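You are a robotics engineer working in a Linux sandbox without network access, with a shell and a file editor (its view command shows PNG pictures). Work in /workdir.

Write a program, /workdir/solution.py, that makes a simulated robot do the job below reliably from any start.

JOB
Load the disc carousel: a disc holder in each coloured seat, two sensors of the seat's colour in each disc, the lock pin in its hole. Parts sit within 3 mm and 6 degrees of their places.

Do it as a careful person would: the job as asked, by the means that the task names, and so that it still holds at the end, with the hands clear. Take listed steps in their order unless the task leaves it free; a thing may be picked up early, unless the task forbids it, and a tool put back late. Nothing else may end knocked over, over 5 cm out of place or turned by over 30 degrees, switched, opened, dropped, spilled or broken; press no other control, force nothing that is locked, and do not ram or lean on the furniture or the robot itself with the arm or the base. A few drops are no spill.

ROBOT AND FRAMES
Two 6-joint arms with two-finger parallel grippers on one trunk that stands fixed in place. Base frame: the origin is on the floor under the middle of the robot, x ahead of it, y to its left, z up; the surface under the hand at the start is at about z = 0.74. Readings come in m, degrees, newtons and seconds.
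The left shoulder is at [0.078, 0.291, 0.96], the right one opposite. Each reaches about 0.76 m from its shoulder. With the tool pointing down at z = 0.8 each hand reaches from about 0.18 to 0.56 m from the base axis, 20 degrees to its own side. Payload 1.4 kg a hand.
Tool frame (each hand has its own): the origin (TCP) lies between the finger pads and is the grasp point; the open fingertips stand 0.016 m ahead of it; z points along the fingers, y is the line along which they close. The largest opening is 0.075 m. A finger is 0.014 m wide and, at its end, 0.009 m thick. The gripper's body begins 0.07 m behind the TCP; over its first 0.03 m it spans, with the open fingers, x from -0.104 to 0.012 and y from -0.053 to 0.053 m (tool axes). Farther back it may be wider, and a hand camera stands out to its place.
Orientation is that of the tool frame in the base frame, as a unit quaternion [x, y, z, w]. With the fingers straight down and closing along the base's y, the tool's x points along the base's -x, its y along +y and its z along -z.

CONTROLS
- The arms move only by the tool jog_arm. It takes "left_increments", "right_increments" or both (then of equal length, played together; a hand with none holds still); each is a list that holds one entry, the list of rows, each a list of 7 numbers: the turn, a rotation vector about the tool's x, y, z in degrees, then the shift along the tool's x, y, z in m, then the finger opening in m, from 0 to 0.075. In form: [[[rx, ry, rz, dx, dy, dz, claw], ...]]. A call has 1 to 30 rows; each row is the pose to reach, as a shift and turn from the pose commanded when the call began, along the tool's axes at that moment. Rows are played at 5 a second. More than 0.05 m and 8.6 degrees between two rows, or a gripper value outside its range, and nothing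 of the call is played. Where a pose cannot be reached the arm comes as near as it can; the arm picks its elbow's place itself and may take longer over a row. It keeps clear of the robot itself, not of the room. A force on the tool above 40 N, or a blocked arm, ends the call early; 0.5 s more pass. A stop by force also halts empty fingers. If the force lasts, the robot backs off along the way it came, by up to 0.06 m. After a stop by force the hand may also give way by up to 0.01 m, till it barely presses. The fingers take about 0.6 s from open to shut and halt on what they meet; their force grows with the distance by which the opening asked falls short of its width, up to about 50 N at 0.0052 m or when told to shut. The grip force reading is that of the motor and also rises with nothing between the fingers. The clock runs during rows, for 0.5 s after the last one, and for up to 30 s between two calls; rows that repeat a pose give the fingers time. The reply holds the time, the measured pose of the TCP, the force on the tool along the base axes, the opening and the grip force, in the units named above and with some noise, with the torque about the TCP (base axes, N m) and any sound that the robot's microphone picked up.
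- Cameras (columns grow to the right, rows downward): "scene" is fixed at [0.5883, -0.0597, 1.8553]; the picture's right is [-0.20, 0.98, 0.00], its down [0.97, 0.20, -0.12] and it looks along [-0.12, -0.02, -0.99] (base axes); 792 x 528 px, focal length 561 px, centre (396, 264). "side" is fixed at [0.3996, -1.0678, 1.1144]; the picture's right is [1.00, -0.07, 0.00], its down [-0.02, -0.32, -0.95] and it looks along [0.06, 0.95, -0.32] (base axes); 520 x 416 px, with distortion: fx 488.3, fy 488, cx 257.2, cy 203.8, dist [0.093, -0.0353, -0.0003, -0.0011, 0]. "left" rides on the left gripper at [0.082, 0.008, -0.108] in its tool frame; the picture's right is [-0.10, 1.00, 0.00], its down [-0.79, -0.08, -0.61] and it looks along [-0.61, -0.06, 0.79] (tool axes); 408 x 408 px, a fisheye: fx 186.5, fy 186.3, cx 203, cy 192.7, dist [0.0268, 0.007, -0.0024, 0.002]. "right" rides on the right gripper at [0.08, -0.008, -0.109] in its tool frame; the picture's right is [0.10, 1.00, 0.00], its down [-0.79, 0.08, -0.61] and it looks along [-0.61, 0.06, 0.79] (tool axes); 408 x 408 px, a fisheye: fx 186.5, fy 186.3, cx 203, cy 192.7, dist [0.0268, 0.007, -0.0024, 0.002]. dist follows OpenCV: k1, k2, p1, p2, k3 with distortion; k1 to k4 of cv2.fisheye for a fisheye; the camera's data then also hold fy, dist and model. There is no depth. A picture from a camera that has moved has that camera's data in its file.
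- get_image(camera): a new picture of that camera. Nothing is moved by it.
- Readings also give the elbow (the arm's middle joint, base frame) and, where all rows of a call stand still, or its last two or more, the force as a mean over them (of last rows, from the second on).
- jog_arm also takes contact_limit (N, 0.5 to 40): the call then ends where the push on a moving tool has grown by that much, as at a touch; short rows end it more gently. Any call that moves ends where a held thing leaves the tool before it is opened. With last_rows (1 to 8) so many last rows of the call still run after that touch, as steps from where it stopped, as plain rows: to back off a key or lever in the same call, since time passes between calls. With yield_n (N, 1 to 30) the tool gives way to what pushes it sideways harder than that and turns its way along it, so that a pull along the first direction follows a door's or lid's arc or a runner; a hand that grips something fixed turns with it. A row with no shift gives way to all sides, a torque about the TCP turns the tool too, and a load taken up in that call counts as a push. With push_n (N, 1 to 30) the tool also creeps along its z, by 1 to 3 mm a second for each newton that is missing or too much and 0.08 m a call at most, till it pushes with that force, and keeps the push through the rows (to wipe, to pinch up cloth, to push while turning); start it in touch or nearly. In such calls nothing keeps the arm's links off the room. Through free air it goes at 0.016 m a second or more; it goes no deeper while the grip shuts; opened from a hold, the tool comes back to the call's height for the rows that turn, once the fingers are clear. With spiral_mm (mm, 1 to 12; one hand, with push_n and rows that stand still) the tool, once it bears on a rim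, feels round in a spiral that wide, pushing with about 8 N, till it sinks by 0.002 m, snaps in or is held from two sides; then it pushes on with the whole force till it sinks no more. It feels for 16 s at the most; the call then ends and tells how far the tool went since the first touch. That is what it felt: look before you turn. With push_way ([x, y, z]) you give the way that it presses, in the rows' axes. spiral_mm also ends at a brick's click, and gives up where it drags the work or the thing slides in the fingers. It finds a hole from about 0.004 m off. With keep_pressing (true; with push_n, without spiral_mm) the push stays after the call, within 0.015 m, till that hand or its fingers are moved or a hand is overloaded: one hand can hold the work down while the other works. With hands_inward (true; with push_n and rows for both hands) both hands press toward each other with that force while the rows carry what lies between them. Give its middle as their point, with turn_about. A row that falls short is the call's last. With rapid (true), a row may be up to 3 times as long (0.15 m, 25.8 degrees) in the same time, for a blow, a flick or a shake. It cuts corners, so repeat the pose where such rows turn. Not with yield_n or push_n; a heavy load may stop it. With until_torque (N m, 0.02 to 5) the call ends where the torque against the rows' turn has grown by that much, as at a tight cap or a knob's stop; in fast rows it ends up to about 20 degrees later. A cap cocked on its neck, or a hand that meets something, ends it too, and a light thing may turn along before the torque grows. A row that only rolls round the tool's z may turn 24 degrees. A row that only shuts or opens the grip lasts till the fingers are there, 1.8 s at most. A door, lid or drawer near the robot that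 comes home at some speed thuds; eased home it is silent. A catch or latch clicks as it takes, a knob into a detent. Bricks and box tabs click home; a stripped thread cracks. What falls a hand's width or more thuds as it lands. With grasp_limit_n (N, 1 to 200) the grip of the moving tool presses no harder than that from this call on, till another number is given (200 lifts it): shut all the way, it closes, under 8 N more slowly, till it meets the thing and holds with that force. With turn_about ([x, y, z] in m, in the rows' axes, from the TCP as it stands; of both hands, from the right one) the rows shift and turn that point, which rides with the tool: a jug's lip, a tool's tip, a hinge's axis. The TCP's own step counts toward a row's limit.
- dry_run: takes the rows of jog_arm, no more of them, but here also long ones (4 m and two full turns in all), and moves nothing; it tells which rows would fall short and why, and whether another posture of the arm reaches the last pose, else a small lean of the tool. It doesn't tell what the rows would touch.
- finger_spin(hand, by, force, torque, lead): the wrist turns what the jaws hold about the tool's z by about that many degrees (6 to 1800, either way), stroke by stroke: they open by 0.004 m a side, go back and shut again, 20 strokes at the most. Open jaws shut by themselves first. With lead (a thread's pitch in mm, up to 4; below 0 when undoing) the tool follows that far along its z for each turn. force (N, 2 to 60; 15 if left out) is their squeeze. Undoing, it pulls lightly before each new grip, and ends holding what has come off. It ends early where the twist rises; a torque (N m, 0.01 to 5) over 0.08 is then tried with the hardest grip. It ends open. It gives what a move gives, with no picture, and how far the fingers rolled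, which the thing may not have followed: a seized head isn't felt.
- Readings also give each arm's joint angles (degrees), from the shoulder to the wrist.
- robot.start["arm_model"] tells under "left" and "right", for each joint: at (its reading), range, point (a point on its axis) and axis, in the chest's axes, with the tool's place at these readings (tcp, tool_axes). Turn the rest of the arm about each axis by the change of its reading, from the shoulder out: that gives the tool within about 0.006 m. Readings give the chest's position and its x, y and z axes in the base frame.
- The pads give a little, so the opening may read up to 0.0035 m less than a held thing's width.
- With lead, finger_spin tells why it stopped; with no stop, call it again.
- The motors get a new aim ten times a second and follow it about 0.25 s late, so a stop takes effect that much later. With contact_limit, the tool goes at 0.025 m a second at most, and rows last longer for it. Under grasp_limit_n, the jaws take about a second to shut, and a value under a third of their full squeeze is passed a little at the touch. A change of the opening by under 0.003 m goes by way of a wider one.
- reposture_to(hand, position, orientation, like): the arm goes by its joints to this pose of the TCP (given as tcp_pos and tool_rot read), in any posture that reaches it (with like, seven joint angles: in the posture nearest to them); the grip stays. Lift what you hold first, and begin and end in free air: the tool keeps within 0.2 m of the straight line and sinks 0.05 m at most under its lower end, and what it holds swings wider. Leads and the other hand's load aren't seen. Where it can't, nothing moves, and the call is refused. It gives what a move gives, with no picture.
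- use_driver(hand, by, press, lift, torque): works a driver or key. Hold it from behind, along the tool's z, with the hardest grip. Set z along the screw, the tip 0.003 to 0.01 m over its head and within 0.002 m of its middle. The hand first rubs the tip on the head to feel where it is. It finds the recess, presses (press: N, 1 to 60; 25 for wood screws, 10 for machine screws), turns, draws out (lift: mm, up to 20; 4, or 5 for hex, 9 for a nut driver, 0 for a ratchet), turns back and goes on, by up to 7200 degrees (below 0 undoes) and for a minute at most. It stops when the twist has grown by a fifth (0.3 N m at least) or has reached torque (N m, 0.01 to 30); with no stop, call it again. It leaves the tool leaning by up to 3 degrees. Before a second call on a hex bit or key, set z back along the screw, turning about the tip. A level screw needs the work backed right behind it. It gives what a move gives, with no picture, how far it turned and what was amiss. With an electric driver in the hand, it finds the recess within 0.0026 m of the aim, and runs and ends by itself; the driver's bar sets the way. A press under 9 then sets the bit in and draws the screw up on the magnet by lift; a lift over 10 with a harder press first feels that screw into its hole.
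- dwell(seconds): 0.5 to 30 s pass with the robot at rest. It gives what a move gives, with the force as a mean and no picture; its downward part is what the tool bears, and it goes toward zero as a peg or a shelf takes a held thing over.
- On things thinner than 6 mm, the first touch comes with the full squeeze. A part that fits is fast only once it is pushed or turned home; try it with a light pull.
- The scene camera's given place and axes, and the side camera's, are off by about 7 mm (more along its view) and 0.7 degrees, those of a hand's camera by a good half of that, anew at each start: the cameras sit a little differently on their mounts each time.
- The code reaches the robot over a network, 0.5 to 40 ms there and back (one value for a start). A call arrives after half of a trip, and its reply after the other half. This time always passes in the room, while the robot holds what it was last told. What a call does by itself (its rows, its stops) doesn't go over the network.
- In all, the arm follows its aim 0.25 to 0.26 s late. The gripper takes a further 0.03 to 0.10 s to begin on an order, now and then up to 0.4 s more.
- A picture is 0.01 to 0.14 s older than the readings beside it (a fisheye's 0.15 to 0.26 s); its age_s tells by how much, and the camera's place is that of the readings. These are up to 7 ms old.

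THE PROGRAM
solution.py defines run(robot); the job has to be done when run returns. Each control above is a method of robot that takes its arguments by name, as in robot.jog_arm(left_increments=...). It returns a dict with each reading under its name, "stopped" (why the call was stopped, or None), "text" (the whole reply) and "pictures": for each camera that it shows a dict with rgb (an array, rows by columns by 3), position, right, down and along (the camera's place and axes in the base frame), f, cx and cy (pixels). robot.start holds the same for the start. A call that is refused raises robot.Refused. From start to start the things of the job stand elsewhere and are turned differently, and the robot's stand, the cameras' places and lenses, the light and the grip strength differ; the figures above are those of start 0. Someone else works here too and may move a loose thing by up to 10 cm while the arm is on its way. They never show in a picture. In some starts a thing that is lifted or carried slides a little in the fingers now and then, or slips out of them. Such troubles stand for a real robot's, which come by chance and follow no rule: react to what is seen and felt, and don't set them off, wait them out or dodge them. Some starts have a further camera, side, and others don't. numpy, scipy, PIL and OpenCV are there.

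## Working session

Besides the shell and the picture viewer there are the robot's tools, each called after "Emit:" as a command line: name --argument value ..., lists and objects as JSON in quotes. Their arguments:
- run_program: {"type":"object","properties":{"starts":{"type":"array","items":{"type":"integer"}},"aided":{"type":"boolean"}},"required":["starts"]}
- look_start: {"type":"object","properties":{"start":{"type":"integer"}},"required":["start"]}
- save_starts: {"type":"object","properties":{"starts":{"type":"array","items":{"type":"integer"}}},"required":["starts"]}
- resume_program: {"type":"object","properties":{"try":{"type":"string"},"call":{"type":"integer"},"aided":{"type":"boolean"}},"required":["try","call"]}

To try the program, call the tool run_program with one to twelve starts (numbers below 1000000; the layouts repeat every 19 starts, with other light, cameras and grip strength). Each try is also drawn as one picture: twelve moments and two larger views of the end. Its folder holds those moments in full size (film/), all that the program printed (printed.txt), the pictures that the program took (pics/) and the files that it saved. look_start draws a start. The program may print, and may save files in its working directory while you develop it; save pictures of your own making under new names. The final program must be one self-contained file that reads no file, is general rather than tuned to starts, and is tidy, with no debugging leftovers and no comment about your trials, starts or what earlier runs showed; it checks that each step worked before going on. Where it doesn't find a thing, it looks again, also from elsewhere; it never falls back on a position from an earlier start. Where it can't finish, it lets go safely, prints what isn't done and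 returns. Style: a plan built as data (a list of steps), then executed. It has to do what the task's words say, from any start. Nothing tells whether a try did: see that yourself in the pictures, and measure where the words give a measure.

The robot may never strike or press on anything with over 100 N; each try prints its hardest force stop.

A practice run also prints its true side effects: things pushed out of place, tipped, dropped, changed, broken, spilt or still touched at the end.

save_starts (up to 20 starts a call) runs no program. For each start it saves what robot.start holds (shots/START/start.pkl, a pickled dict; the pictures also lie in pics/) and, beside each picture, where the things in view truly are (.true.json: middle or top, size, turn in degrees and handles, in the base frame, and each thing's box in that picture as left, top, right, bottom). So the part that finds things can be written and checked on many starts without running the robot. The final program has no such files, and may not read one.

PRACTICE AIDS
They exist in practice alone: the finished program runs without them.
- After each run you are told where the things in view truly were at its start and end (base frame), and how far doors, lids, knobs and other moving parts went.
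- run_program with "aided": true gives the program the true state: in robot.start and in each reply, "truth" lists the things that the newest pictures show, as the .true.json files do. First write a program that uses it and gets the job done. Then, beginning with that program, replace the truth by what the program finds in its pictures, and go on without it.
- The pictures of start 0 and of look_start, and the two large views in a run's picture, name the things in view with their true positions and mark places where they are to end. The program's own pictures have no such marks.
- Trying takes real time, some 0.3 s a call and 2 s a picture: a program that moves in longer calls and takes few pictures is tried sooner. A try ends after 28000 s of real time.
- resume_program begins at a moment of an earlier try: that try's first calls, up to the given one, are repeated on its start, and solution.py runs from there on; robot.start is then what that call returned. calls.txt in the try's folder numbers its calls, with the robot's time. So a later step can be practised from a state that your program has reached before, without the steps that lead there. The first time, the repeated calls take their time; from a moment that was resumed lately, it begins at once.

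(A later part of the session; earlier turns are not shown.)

```bash
cd /workdir; ls; ls src dev; wc src/*; cat dev/build.sh; cat src/p1.py
```

```text
dev
pics
runs
shots
solution.py
src
start0
tmp
dev:
a1.py
b1.py
base1.py
build.sh
c1.py
c2.py
cal0.py
cal1.py
cal2.py
cam0.py
col0.py
crop0.py
e5.py
e6.py
e7.py
e8.py
e9.py
ed.py
exp2.py
exp3.py
fing0.py
fr0.py
g1.py
geo0.py
kin0.py
lay.py
lay0.py
lib.py
m1.py
m2.py
s1.py
s2.py
s3.py
s4.py
s5.py
s6.py
s7.py
s8.py
short.py
t0.py
t1.py
t2.py
t3.py
t4.py
t5.py
t6.py
u1.py
u2.py
v.py
wrap.py
z.py

src:
p1_shapes.py
p2_vision.py
p3_arm.py
p4_plan.py
p5_job.py
  214  1127  8444 src/p1_shapes.py
  391  2395 19236 src/p2_vision.py
  375  2385 20749 src/p3_arm.py
  170  1179  9029 src/p4_plan.py
  238  1329 11506 src/p5_job.py
 1388  8415 68964 total
#!/bin/sh
cd /workdir; cat src/p[0-9]*.py $@ > solution.py; python3 -m py_compile solution.py && rm -rf __pycache__cat: src/p1.py: No such file or directory
```

```bash
cd /workdir; cat src/p2.py
```

```text
cat: src/p2.py: No such file or directory
```

```bash
cd /workdir; cat src/p1_shapes.py src/p2_vision.py
```

```text
"""Load the disc carousel: five disc holders, two sensors in each, then the lock pin.

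All work is done in the carousel's frame: origin on the table under its axle, x towards
the purple seat, z up. Lengths are in metres. The motors' readings are some degrees off,
so each arm is calibrated on the coloured seats, and every grasp and every insertion is
aimed with the hand's camera.
"""
import time
from collections import namedtuple
from dataclasses import dataclass

import cv2
import numpy as np
from scipy import ndimage
from scipy.spatial.transform import Rotation

MM = 0.001
DEG = np.pi / 180
X, Y, Z = np.eye(3)


class Trouble(Exception):
    """A step did not work."""


# ---------------------------------------------------------------- poses

def turn(axis, angle):
    """Rotation matrices about one unit axis."""
    x, y, z = axis
    cross = np.array([[0, -z, y], [z, 0, -x], [-y, x, 0]])
    angle = np.asarray(angle, float)[..., None, None]
    return np.eye(3) + np.sin(angle) * cross + (1 - np.cos(angle)) * (cross @ cross)


def pose(rotation=np.eye(3), position=(0, 0, 0)):
    position = np.asarray(position, float)
    frames = np.zeros(np.broadcast_shapes(rotation.shape[:-2], position.shape[:-1]) + (4, 4))
    frames[..., :3, :3], frames[..., :3, 3], frames[..., 3, 3] = rotation, position, 1
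    return frames


def inverse(frame):
    return np.linalg.inv(frame)


def moved(frame, points):
    """The points of a frame, in its parent frame."""
    return points @ np.swapaxes(frame[..., :3, :3], -1, -2) + frame[..., None, :3, 3]


def lifted(frame, height):
    return pose(position=height * Z) @ frame


def standing(x, y, z=0.0, yaw=0.0):
    return pose(turn(Z, yaw), (x, y, z))


def yaw_of(frame):
    return np.arctan2(frame[1, 0], frame[0, 0])


def nudge(steps):
    """The frames of (shift, rotation vector) six-vectors."""
    steps = np.asarray(steps, float)
    rotation = Rotation.from_rotvec(steps[..., 3:].reshape(-1, 3)).as_matrix()
    return pose(rotation.reshape(steps.shape[:-1] + (3, 3)), steps[..., :3])


def steps_of(frames):
    """The inverse of nudge."""
    vectors = Rotation.from_matrix(frames[..., :3, :3].reshape(-1, 3, 3)).as_rotvec()
    return np.concatenate([frames[..., :3, 3], vectors.reshape(frames.shape[:-2] + (3,))], -1)


def pointing(heading, tilt):
    """Tool axes with the fingers down, tilted towards a heading; they close across it."""
    return turn(Z, heading) @ turn(Y, -np.asarray(tilt)) @ np.diag([-1.0, 1.0, -1.0])


def unit(vectors):
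    return vectors / (np.linalg.norm(vectors, axis=-1, keepdims=True) + 1e-12)


# ---------------------------------------------------------------- shapes

class Section:
    """A convex cross-section: a box with round corners, cut off at x = flat (all in mm)."""

    def __init__(self, half_x, half_y, corner=0.0, flat=np.inf):
        self.half, self.corner, self.flat = np.array([half_x, half_y]) * MM, corner * MM, flat * MM
        angles = (np.arange(144) + 0.5) * 2.5 * DEG
        points = 1.5 * self.half * np.c_[np.cos(angles), np.sin(angles)]
        for _ in range(2):
            slopes = [self.gap(points + step) - self.gap(points - step) for step in np.eye(2) * 1e-5]
            self.normals = unit(np.stack(slopes, -1))
            for _ in range(30):
                points = points * (1 - self.gap(points) / self.half.max() / 1.5)[:, None]
        self.points = points

    def gap(self, points):
        """The distance of points from the section; below zero inside it."""
        beyond = np.abs(points[..., :2]) - self.half + self.corner
        u, v = beyond[..., 0], beyond[..., 1]
        box = np.hypot(np.maximum(u, 0), np.maximum(v, 0)) + np.minimum(np.maximum(u, v), 0)
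        return np.maximum(box - self.corner, points[..., 0] - self.flat)

    def prism(self, low, high):
        return np.vstack([np.c_[self.points[::4], np.full(36, z)] for z in (low, high)])


def circle(radius, flat=np.inf):
    return Section(radius, radius, radius, flat)


TABLE_HEIGHT = 0.74
PLATE, PLATE_BOTTOM, PLATE_TOP = circle(136.5), 34 * MM, 47.7 * MM
RING, SEAT, SEAT_FLOOR, RING_TOP = circle(37.3), circle(30.1, flat=26.6), 46 * MM, 50 * MM
SEATS = {colour: standing(0, 0, SEAT_FLOOR, 72 * DEG * index) @ standing(92 * MM, 0)
         for index, colour in enumerate(("purple", "red", "yellow", "green", "blue"))}
DISC, DISC_HEIGHT = circle(29, flat=25), 20 * MM
MARK, MARK_PLACE = Section(1.65, 11), 23.4 * MM
SLOT, SLOT_DEPTH = Section(6.5, 15, 5), 9 * MM
SLOTS = {"inner": standing(-13 * MM, 0, DISC_HEIGHT - SLOT_DEPTH),
         "outer": standing(13 * MM, 0, DISC_HEIGHT - SLOT_DEPTH)}
PIN_SHAFT = circle(4.5)
LOCK_DEPTH = 25.7 * MM
LOCK = standing(-116 * MM, 0, PLATE_TOP - LOCK_DEPTH)

# A kind of part: its bulk, the piece of it that is told by colour, and where it is gripped.
Kind = namedtuple("Kind", "name bulk height head head_low grip_height")
DISC_KIND = Kind("disc holder", DISC, DISC_HEIGHT, DISC, 0.0, 16 * MM)
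SENSOR_KIND = Kind("sensor", Section(5.5, 14, 3), 36 * MM, Section(5.2, 12.5, 3.5), 21 * MM, 26 * MM)
PIN_KIND = Kind("lock pin", circle(11.5), 44 * MM, circle(11), 24.5 * MM, 37 * MM)

# The parts by colour: kind, number, paint, and hue and saturation against the table's colour.
Sort = namedtuple("Sort", "kind count paint hue saturation")
SORTS = {"black": Sort(DISC_KIND, 5, None, None, None),
         "green": Sort(SENSOR_KIND, 2, (55, 150, 75), 125, 0.55),
         "blue": Sort(SENSOR_KIND, 2, (55, 105, 205), -138, 0.55),
         "purple": Sort(SENSOR_KIND, 2, (150, 70, 180), -59, 0.40),
         "red": Sort(SENSOR_KIND, 2, (210, 55, 55), 3, 0.95),
         "yellow": Sort(SENSOR_KIND, 2, (235, 180, 45), 36, 0.80),
         "orange": Sort(PIN_KIND, 1, (230, 80, 35), 11, 1.2)}

# Upright prisms that the hands keep clear of: the carousel with its foot, racks and bin.
Obstacle = namedtuple("Obstacle", "section frame top")
STATION = [Obstacle(PLATE, standing(0, 0), RING_TOP),
           Obstacle(Section(136, 80), standing(0, 0), 12 * MM),
           Obstacle(Section(20, 111), standing(-3 * MM, -292 * MM), 13 * MM),
           Obstacle(Section(20, 111), standing(-95 * MM, -292 * MM), 13 * MM),
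           Obstacle(Section(24, 24), standing(91 * MM, -235 * MM), 31 * MM),
           Obstacle(Section(120, 95), standing(395 * MM, 390 * MM), 130 * MM)]
# The robot's own shoulder plate, in the base frame, with the room that the robot keeps round it.
TRUNK = Obstacle(Section(160, 390), standing(10 * MM, 0), 0.885)

# A finger's sections along the tool's z: z, near edge, far edge, thickness.
FINGER = MM * np.array([[17, 6.1, -6.2, 2.4], [8, 6.5, -14.2, 3.7], [0, 6.4, -20.3, 5.1],
                        [-10, 6.4, -26.5, 7.0], [-20, 7.1, -32.8, 10.3], [-32, 6.9, -40.7, 15.4],
                        [-44, 7.3, -49.9, 20.1], [-50, 12, -90, 23], [-70, 12, -90, 23]])
PAD = 10 * MM * Z
WIDEST = 75 * MM


def finger_at(heights):
    return [np.interp(-heights, -FINGER[:, 0], column) for column in FINGER[:, 1:].T]


def finger_points(opening, heights, across):
    """Points of both fingers, by finger and height."""
    near, far, thickness = finger_at(heights)
    x = near[:, None] + (far - near)[:, None] * np.linspace(0, 1, across)
    faces = [np.stack(np.broadcast_arrays(x, y, heights[:, None]), -1)
             for y in (opening / 2, opening / 2 + thickness[:, None])]
    finger = np.concatenate(faces, 1)
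    return np.stack([finger, finger * (1, -1, 1)])


def box_points(low, high, counts):
    axes = [np.linspace(*span) for span in zip(low, high, counts)]
    return MM * np.stack(np.meshgrid(*axes), -1).reshape(-1, 3)


BODY = box_points((-104, -53, -70), (12, 53, -100), (7, 7, 2))
CAMERA_BOX = box_points((-13, -13, -26), (13, 13, 1), (3, 3, 2))


def hand_points(opening, mount):
    heights = MM * np.array([17, 12, 6, 0, -8, -16, -25, -35, -44, -50])
    return np.vstack([finger_points(opening, heights, 4).reshape(-1, 3), BODY, moved(mount, CAMERA_BOX)])


@dataclass(eq=False)
class Part:
    colour: str
    frame: np.ndarray
    grain: float = np.inf
    match: float = 0.0
    view: object = None
    failures: tuple = ()

    @property
    def kind(self):
        return SORTS[self.colour].kind

    @property
    def obstacle(self):
        return Obstacle(self.kind.bulk, self.frame, self.frame[2, 3] + self.kind.height)

    def distance(self, other):
        return np.linalg.norm(self.frame[:2, 3] - other.frame[:2, 3])


# ---------------------------------------------------------------- pictures

def camera_pose(picture):
    axes = np.c_[picture["right"], picture["down"], picture["along"]]
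    return pose(Rotation.from_matrix(axes).as_matrix(), picture["position"])


class View:
    """A picture, its camera's pose, and which of its pixels are hidden."""

    def __init__(self, picture, frame):
        self.lens, self.frame = picture, frame
        self.rgb = picture["rgb"].astype(np.float32)
        self.border = np.zeros(self.rgb.shape[:2], np.uint8)
        if picture.get("model") == "fisheye":
            rows, columns = np.indices(self.border.shape)
            self.border[np.hypot(columns - picture["cx"], rows - picture["cy"]) > 1.16 * picture["f"]] = 1
        self.hidden = self.border.copy()

    def pixels(self, points):
        """Where points given in the camera's frame show."""
        lens, across, depth = self.lens, points[..., :2], points[..., 2:]
        focal = np.array([lens["f"], lens.get("fy", lens["f"])])
        centre = np.array([lens["cx"], lens["cy"]])
        if lens.get("model") != "fisheye":
            return focal * across / np.maximum(depth, MM) + centre - 0.5
        radius = np.hypot(across[..., :1], across[..., 1:]) + 1e-12
        angle = np.minimum(np.arctan2(radius, depth), 1.6)
        return focal * across / radius * angle * np.polyval([*lens["dist"][::-1], 1], angle ** 2) + centre

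    def project(self, points):
        return self.pixels((points - self.frame[:3, 3]) @ self.frame[:3, :3])

    def cover(self, solids):
        """A mask of the pixels of convex solids, each given by its corners."""
        mask = np.zeros_like(self.hidden)
        for corners in solids:
            outline = cv2.convexHull(np.rint(self.project(corners) * 16).astype(np.int32))
            cv2.fillConvexPoly(mask, outline, 1, shift=4)
        return mask

    def sample(self, pixels, hidden):
        """The colours at pixels, and whether they are in sight."""
        pixels = pixels.astype(np.float32)
        colours = cv2.remap(self.rgb, pixels, None, cv2.INTER_CUBIC)
        return colours, cv2.remap(hidden, pixels, None, cv2.INTER_NEAREST, borderValue=1) == 0

    def plan(self, low, high, height, step):
        """A level plane's grid points and their pixels; rows run along x."""
        x, y = [np.arange(a, b, step) for a, b in zip(low, high)]
        grid = np.stack(np.broadcast_arrays(x[:, None], y[None, :], height), -1)
        return grid, self.project(grid)


def hand_solids(tool, opening):
    fingers = finger_points(opening, FINGER[:, 0], 2)
    pieces = [finger[k:k + 2].reshape(-1, 3) for finger in fingers for k in range(len(FINGER) - 1)]
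    return [moved(tool, piece) for piece in pieces + [BODY]]


def solid_of(part):
    return moved(part.frame, part.kind.bulk.prism(0, part.kind.height))


# ---------------------------------------------------------------- edges

# An edge is a row: point, direction along it, direction outward, and the tint that fades outward.
BRIGHT = np.ones(3) / np.sqrt(3)


def tint_of(colour):
    paint = SORTS[colour].paint
    return -BRIGHT if paint is None else unit(paint - np.mean(paint))


def edge_rows(points, along, outward, tint):
    return np.stack(np.broadcast_arrays(points, along, outward, tint), 1)


def level_edges(points, heights, normals, tint):
    outward = np.c_[normals, np.zeros(len(normals))]
    return edge_rows(np.c_[points, heights], np.cross(Z, outward), outward, tint)


def moved_edges(frame, edges):
    edges = edges.copy()
    edges[:, :3] = edges[:, :3] @ frame[:3, :3].T
    edges[:, 0] += frame[:3, 3]
    return edges


def solid_edges(section, low, high, eye, tint):
    """The outline of a prism as it is seen from a point above it."""
    facing = ((eye[:2] - section.points) * section.normals).sum(1) > 0
    edges = [level_edges(section.points, np.where(facing, low, high), section.normals, tint)[::3]]
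    heights = np.arange(low + 2 * MM, high - 1.5 * MM, 2.5 * MM)
    for index in np.flatnonzero(facing != np.roll(facing, 1)):
        points = np.c_[np.tile(section.points[index], (len(heights), 1)), heights]
        side = unit(np.cross(np.r_[eye[:2] - section.points[index], 0], Z))
        edges.append(edge_rows(points, Z, side * np.sign(side[:2] @ section.points[index]), tint))
    return np.concatenate(edges)


def pocket_edges(section, low, high, eye, tint):
    """The outline of what is seen of a pocket's floor; the tint is the floor's."""
    near = ((eye[:2] - section.points) * section.normals).sum(1) > 0
    own, other = np.where(near, high, low), np.where(near, low, high)
    through = eye[:2] + (section.points - eye[:2]) * ((eye[2] - other) / (eye[2] - own))[:, None]
    seen = section.gap(through) < -np.where(near, 0.1, 0.05) * (high - low)
    return level_edges(section.points, own, section.normals, tint)[::3][seen[::3]]


def seat_edges(eye):
    edges = []
    for colour, seat in SEATS.items():
        local, top = moved(inverse(seat), eye[None])[0], RING_TOP - SEAT_FLOOR
        ring = solid_edges(RING, PLATE_TOP - SEAT_FLOOR, top, local, tint_of(colour))
        floor = pocket_edges(SEAT, 0, top, local, -tint_of(colour))
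        edges.append(moved_edges(seat, np.concatenate([ring, floor])))
    return np.concatenate(edges)


def part_edges(colour, eye, seated=False):
    """The edges of a part in its own frame, for an eye given in that frame."""
    kind = SORTS[colour].kind
    edges = solid_edges(kind.head, kind.head_low, kind.height, eye, tint_of(colour))
    if kind is not DISC_KIND:
        return edges
    x, y, z = edges[:, 0].T
    marked = (x > DISC.flat - MM) & (np.abs(y) < 12.5 * MM) & (z > 0)
    edges = [edges[~marked & ~(seated & (z < 6 * MM))]]
    mark = solid_edges(MARK, kind.height, kind.height, eye, BRIGHT)
    edges.append(moved_edges(standing(MARK_PLACE, 0), mark[mark[:, 2, 0] < 0.5]))
    for slot in SLOTS.values():
        local = moved(inverse(slot), eye[None])[0]
        edges.append(moved_edges(slot, pocket_edges(SLOT, 0, SLOT_DEPTH, local, BRIGHT))[::2])
    return np.concatenate(edges)


def finger_edges(opening):
    """The outline of the fingers as the hand's camera sees it, in the tool frame."""
    heights = np.arange(13, -42, -2.5) * MM
    near, far, thickness = finger_at(heights)
    outer = np.c_[near, opening / 2 + thickness, heights]
    inner = np.c_[far, np.full(len(far), opening / 2), heights][heights > -28 * MM]
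    tip = np.array([[near[0], opening / 2 + 1.2 * MM, FINGER[0, 0]]])
    edges = np.concatenate([edge_rows(outer, np.gradient(outer, axis=0), Y, -BRIGHT),
                            edge_rows(inner, np.gradient(inner, axis=0), -Y, -BRIGHT),
                            edge_rows(tip, Y, Z, -BRIGHT)])
    mirrored = edges.copy()
    mirrored[:, :3, 1] *= -1
    return np.concatenate([edges, mirrored])


def trace(view, hidden, frame, edges, reach):
    """Look across each edge, up to reach pixels, for the fall of its tint.

    The frame is the edges' in the camera's. Gives the edges' points that were found,
    the pixels and normals at which they were, and how many edges were in sight.
    """
    points = moved(frame, edges[:, 0])
    start = view.pixels(points)
    along, outward = [view.pixels(points + 1e-5 * unit(edges[:, k]) @ frame[:3, :3].T) - start
                      for k in (1, 2)]
    normals = unit(along[:, ::-1] * (1, -1))
    normals *= np.sign((normals * outward).sum(1, keepdims=True))
    offsets = np.arange(-reach - 2, reach + 2.01, 0.25)
    colours, seen = view.sample(start[:, None] + offsets[:, None] * normals[:, None], hidden)
    tinted = (colours * edges[:, None, 3]).sum(-1)
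    fall = -4 * ndimage.gaussian_filter1d(tinted, 2.5, axis=1, order=1)
    seen = ndimage.minimum_filter1d(seen.astype(np.uint8), 13, axis=1) > 0
    peaks = (fall >= np.roll(fall, 1, 1)) & (fall >= np.roll(fall, -1, 1)) & (fall > 4) & seen
    merit = np.where(peaks & (np.abs(offsets) <= reach), fall / (1 + (offsets / reach) ** 2), 0)
    found = np.flatnonzero(merit.max(1) > 0)
    best = merit[found].argmax(1)
    before, at, after = [fall[found, best + k] for k in (-1, 0, 1)]
    offset = offsets[best] + 0.125 * (before - after) / (before - 2 * at + after - 1e-9)
    pixels = start[found] + offset[:, None] * normals[found]
    return edges[found, 0], pixels, normals[found], seen[:, len(offsets) // 2].sum()


Fit = namedtuple("Fit", "steps information matched share")


def fit_edges(sights, spread, reaches):
    """The six-vector, near zero by the given spread, that lays edges on their pictures.

    A sight is a view, its hidden pixels, a function from six-vectors to the edges' frames
    in the camera's frame, and a function from the eye's place in that frame to the edges.
    """
    spread = np.diag(spread) if np.ndim(spread) == 1 else spread
    state, probes = np.zeros(6), np.vstack([np.zeros(6), 1e-6 * np.eye(6)])
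    for reach in reaches:
        traces = []
        for view, hidden, frames, edges in sights:
            frame = frames(spread @ state)
            traces.append(trace(view, hidden, frame, edges(inverse(frame)[:3, 3]), reach))
        for _ in range(3):
            misses = np.hstack([((view.pixels(moved(frames(spread @ state + probes), points))
                                  - pixels) * normals).sum(-1)
                                for (view, _, frames, _), (points, pixels, normals, _) in zip(sights, traces)])
            miss, slopes = misses[0], (misses[1:] - misses[0]) / 1e-6
            tolerance = reach / 4
            weights = 1 / (tolerance ** 2 + miss ** 2) / 4
            information = (slopes * weights) @ slopes.T
            state = state - np.linalg.solve(spread.T @ information @ spread + np.eye(6),
                                            spread.T @ (slopes @ (weights * miss)) + state)
    matched = int((np.abs(miss) < 0.8).sum())
    return Fit(spread @ state, information, matched, matched / max(sum(t[3] for t in traces), 1))


def fit_part(view, hidden, colour, frame, spread, reaches, seated=False):
    """A part's frame fitted to its edges; the spread is along and about its own axes."""
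    relative = inverse(view.frame) @ frame
    sight = (view, hidden, lambda steps: relative @ nudge(steps), lambda eye: part_edges(colour, eye, seated))
    fit = fit_edges([sight], np.array(spread), reaches)
    return frame @ nudge(fit.steps), fit


# ---------------------------------------------------------------- finding things

def peak_of(scores):
    return np.unravel_index(scores.argmax(), scores.shape)


def round_kernel(inner, outer, step):
    span = np.arange(-round(outer / step), round(outer / step) + 1) * step
    radius = np.hypot(span[:, None], span[None, :])
    kernel = ((radius >= inner) & (radius <= outer)).astype(np.float32)
    return kernel / kernel.sum()


def find_seats(view, centre, half, yaws):
    """The carousel's frame, roughly, from where the five coloured rings show."""
    step = 3 * MM
    grid, pixels = view.plan(np.subtract(centre, half), np.add(centre, half), RING_TOP, step)
    colours, seen = view.sample(pixels, view.hidden)
    rings = {}
    for colour in SEATS:
        tinted = (colours @ tint_of(colour) * seen).astype(np.float32)
        band, inside, outside = [cv2.filter2D(tinted, -1, round_kernel(a * MM, b * MM, step))
                                 for a, b in ((29.5, 37.5), (0, 25), (40, 44))]
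        rings[colour] = np.sqrt(np.maximum(band - (inside + outside) / 2, 0))
    best = (-1, None)
    for yaw in yaws:
        scores = sum(ndimage.shift(rings[colour], -(turn(Z, yaw) @ seat[:3, 3])[:2] / step, order=0)
                     for colour, seat in SEATS.items())
        if scores.max() > best[0]:
            best = (scores.max(), standing(*grid[peak_of(scores)][:2], 0, yaw))
    return best[1]


def table_colour(view, hidden):
    """The table's colour in a view."""
    _, pixels = view.plan((-0.17, -0.5), (0.2, 0.5), 0, 8 * MM)
    colours, seen = view.sample(pixels, hidden)
    colours = colours[seen & (colours.min(-1) > 50)]
    if len(colours) < 50:
        return np.array([140.0, 160.0, 175.0])
    warmth = colours[:, 0] / colours[:, 2]
    return np.median(colours[warmth <= np.percentile(warmth, 60)], 0)


def likeness(colours, table, colour):
    """How well pixels agree with a sort of part, or with the table: from 0 to 1."""
    relative = (np.maximum(colours, 0) + 4) / (table + 4)
    red, green, blue = np.moveaxis(relative, -1, 0)
    brightness = (red + green + blue) / 3
    chroma = ((2 * red - green - blue) / np.sqrt(6) + 1j * (green - blue) / np.sqrt(2)) / brightness
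    if colour in ("table", "black"):
        plain = np.clip(3 - np.abs(chroma) / 0.04, 0, 1) * np.clip((brightness - 0.4) / 0.15, 0, 1)
        dark = np.clip((0.9 - brightness) / 0.12, 0, 1) * np.clip(5 - np.abs(chroma) / 0.1, 0, 1)
        return plain if colour == "table" else dark * (1 - plain)
    sort = SORTS[colour]
    off_hue = np.abs(np.angle(chroma * np.exp(-1j * sort.hue * DEG))) / DEG
    leeway = 11 if abs(sort.hue) < 45 else 22
    return np.clip(np.abs(chroma) / sort.saturation * 4 - 1.3, 0, 1) * np.clip(2 - off_hue / leeway, 0, 1)


def overlap(view, hidden, table, colour, frames):
    """How well a part at each of some frames explains the colours round it: from 0 to 1."""
    kind = SORTS[colour].kind
    middle = (kind.head_low + kind.height) / 2
    centre, half = frames[0][:3, 3], kind.head.half.max() + 12 * MM
    _, pixels = view.plan(centre[:2] - half, centre[:2] + half, centre[2] + middle, half / 20)
    colours, seen = view.sample(pixels, hidden)
    alike = likeness(colours, table, colour)[seen]
    scores = []
    for frame in frames:
        corners = view.project(moved(frame, kind.head.prism(kind.head_low, kind.height)))
        outline = cv2.convexHull(corners.astype(np.float32))[:, 0]
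        normals = unit(np.roll(outline, -1, 0) - outline)[:, ::-1] * (1, -1)
        depth = (pixels[seen] @ normals.T - (outline * normals).sum(1)).max(1, initial=-np.inf)
        inside = np.clip(0.5 - depth, 0, 1)
        scores.append(np.minimum(inside, alike).sum() / (np.maximum(inside, alike).sum() + 1e-6))
    return np.array(scores) * min(1.0, seen.mean() / 0.6)


def mark_yaw(view, hidden, frame):
    """The yaw at which a disc's white mark and slots show best."""
    yaws = np.arange(0, 360, 4) * DEG
    mark = box_points((23, -9, 20), (24, 9, 20), (2, 7, 1))
    beside = np.vstack([box_points((19, side * 16, 20), (21, side * 17, 20), (2, 2, 1)) for side in (-1, 1)]
                       + [box_points((-23.5, -9, 20), (-25, 9, 20), (2, 5, 1)),
                          box_points((0, -20, 20), (0, 20, 20), (1, 9, 1))])
    frames = pose(turn(Z, yaws), frame[:3, 3])
    levels = []
    for points in (mark, beside):
        colours, seen = view.sample(view.project(moved(frames, points)), hidden)
        levels.append((colours.min(-1) * seen).sum(1) / np.maximum(seen.sum(1), 4))
    return yaws[np.argmax(levels[0] - levels[1])]


def examine(view, hidden, table, colour, frame):
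    """The part that stands about at a frame, fitted to its outline."""
    kind = SORTS[colour].kind
    grain = np.linalg.norm(frame[:3, 3] - view.frame[:3, 3]) / view.lens["f"]
    reach = np.clip(4 * MM / grain, 2, 6)
    if kind is DISC_KIND:
        frame = standing(*frame[:3, 3], mark_yaw(view, hidden, frame))
        frame, _ = fit_part(view, hidden, colour, frame, (4 * MM, 4 * MM, 0, 0, 0, 0), (reach, 2))
        frame = standing(*frame[:3, 3], mark_yaw(view, hidden, frame))
    elif kind is SENSOR_KIND:
        frames = [standing(*frame[:3, 3], yaw) for yaw in np.arange(0, 180, 12) * DEG]
        frame = frames[overlap(view, hidden, table, colour, frames).argmax()]
    spread = (3 * MM, 3 * MM, 0, 0, 0, 0 if kind is PIN_KIND else 10 * DEG)
    frame, fit = fit_part(view, hidden, colour, frame, spread, (reach, 2.5, 2, 1.5))
    return Part(colour, frame, grain, overlap(view, hidden, table, colour, [frame])[0] * np.sqrt(fit.share), view)


def vanished(view, hidden, table, part):
    """Whether a view shows the bare table where a part should stand."""
    kind = part.kind
    points = moved(part.frame, kind.head.prism(kind.head_low, kind.height) * (0.6, 0.6, 1))
    colours, seen = view.sample(view.project(points)[None], hidden)
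    return (likeness(colours, table, "table") * seen).mean() > 0.7


def find_parts(view, hidden, table, low, high, colours=SORTS):
    """The parts that stand on the table within a rectangle, with how well each matches."""
    step, rim = 2 * MM, 50 * MM
    plans, parts = {}, []
    for colour in colours:
        kind = SORTS[colour].kind
        if kind not in plans:
            height = (kind.head_low + kind.height) / 2
            grid, pixels = view.plan(np.subtract(low, rim), np.add(high, rim), height, step)
            shown, seen = view.sample(pixels, hidden)
            size = kind.head.half.max()
            around = round_kernel(size + 6 * MM, size + 16 * MM, step)
            on_table = cv2.filter2D(likeness(shown, table, "table") * seen, -1, around) > 0.2
            within = ((grid[..., :2] > low) & (grid[..., :2] < high)).all(-1)
            plans[kind] = grid, shown, seen, within & on_table, size, around
        grid, shown, seen, possible, size, around = plans[kind]
        alike = likeness(shown, table, colour) * seen
        scores = cv2.filter2D(alike, -1, round_kernel(0, size, step)) - cv2.filter2D(alike, -1, around)
        scores = cv2.GaussianBlur(scores, (0, 0), 1.5) * possible
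        for _ in range(SORTS[colour].count + 2):
            if scores.max() < 0.25:
                break
            centre = grid[peak_of(scores)]
            scores[np.linalg.norm(grid - centre, axis=-1) < 1.6 * size] = 0
            parts.append(examine(view, hidden, table, colour, standing(*centre[:2])))
    return parts


def find_backdrop(view):
    """Where the free table ends behind the carousel, at the instruction card: x for each y."""
    hidden = view.hidden | view.cover([PLATE.prism(0, RING_TOP)])
    grid, pixels = view.plan((0.14, -0.7), (0.5, 0.7), 0, 2 * MM)
    colours, seen = view.sample(pixels, hidden)
    other = seen & (likeness(colours, table_colour(view, hidden), "table") < 0.5)
    other = ndimage.binary_opening(ndimage.binary_closing(other, np.ones((3, 3))), np.ones((10, 45)))
    other[-1] = True
    ends = grid[other.argmax(0), 0, 0]
    middle = np.abs(grid[0, :, 1]) < 0.35
    return grid[0, middle, 1], ndimage.minimum_filter1d(ends, 11)[middle]


def locate_carousel(picture):
    """The scene camera's view in the carousel's frame, and that frame in the base frame."""
    table = standing(0, 0, TABLE_HEIGHT)
    view = View(picture, inverse(table) @ camera_pose(picture))
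    rough = find_seats(view, (0.42, 0.0), (0.36, 0.5), np.arange(-180, 180, 3) * DEG)
    relative = inverse(view.frame) @ rough
    sight = (view, view.hidden, lambda steps: relative @ nudge(steps), seat_edges)
    fit = fit_edges([sight], np.array([6 * MM, 6 * MM, 0, 0, 0, 3 * DEG]), (4, 3, 2, 2))
    view.frame = inverse(relative @ nudge(fit.steps))
    return (view, table @ rough @ nudge(fit.steps)) if fit.matched > 120 else (None, None)
```

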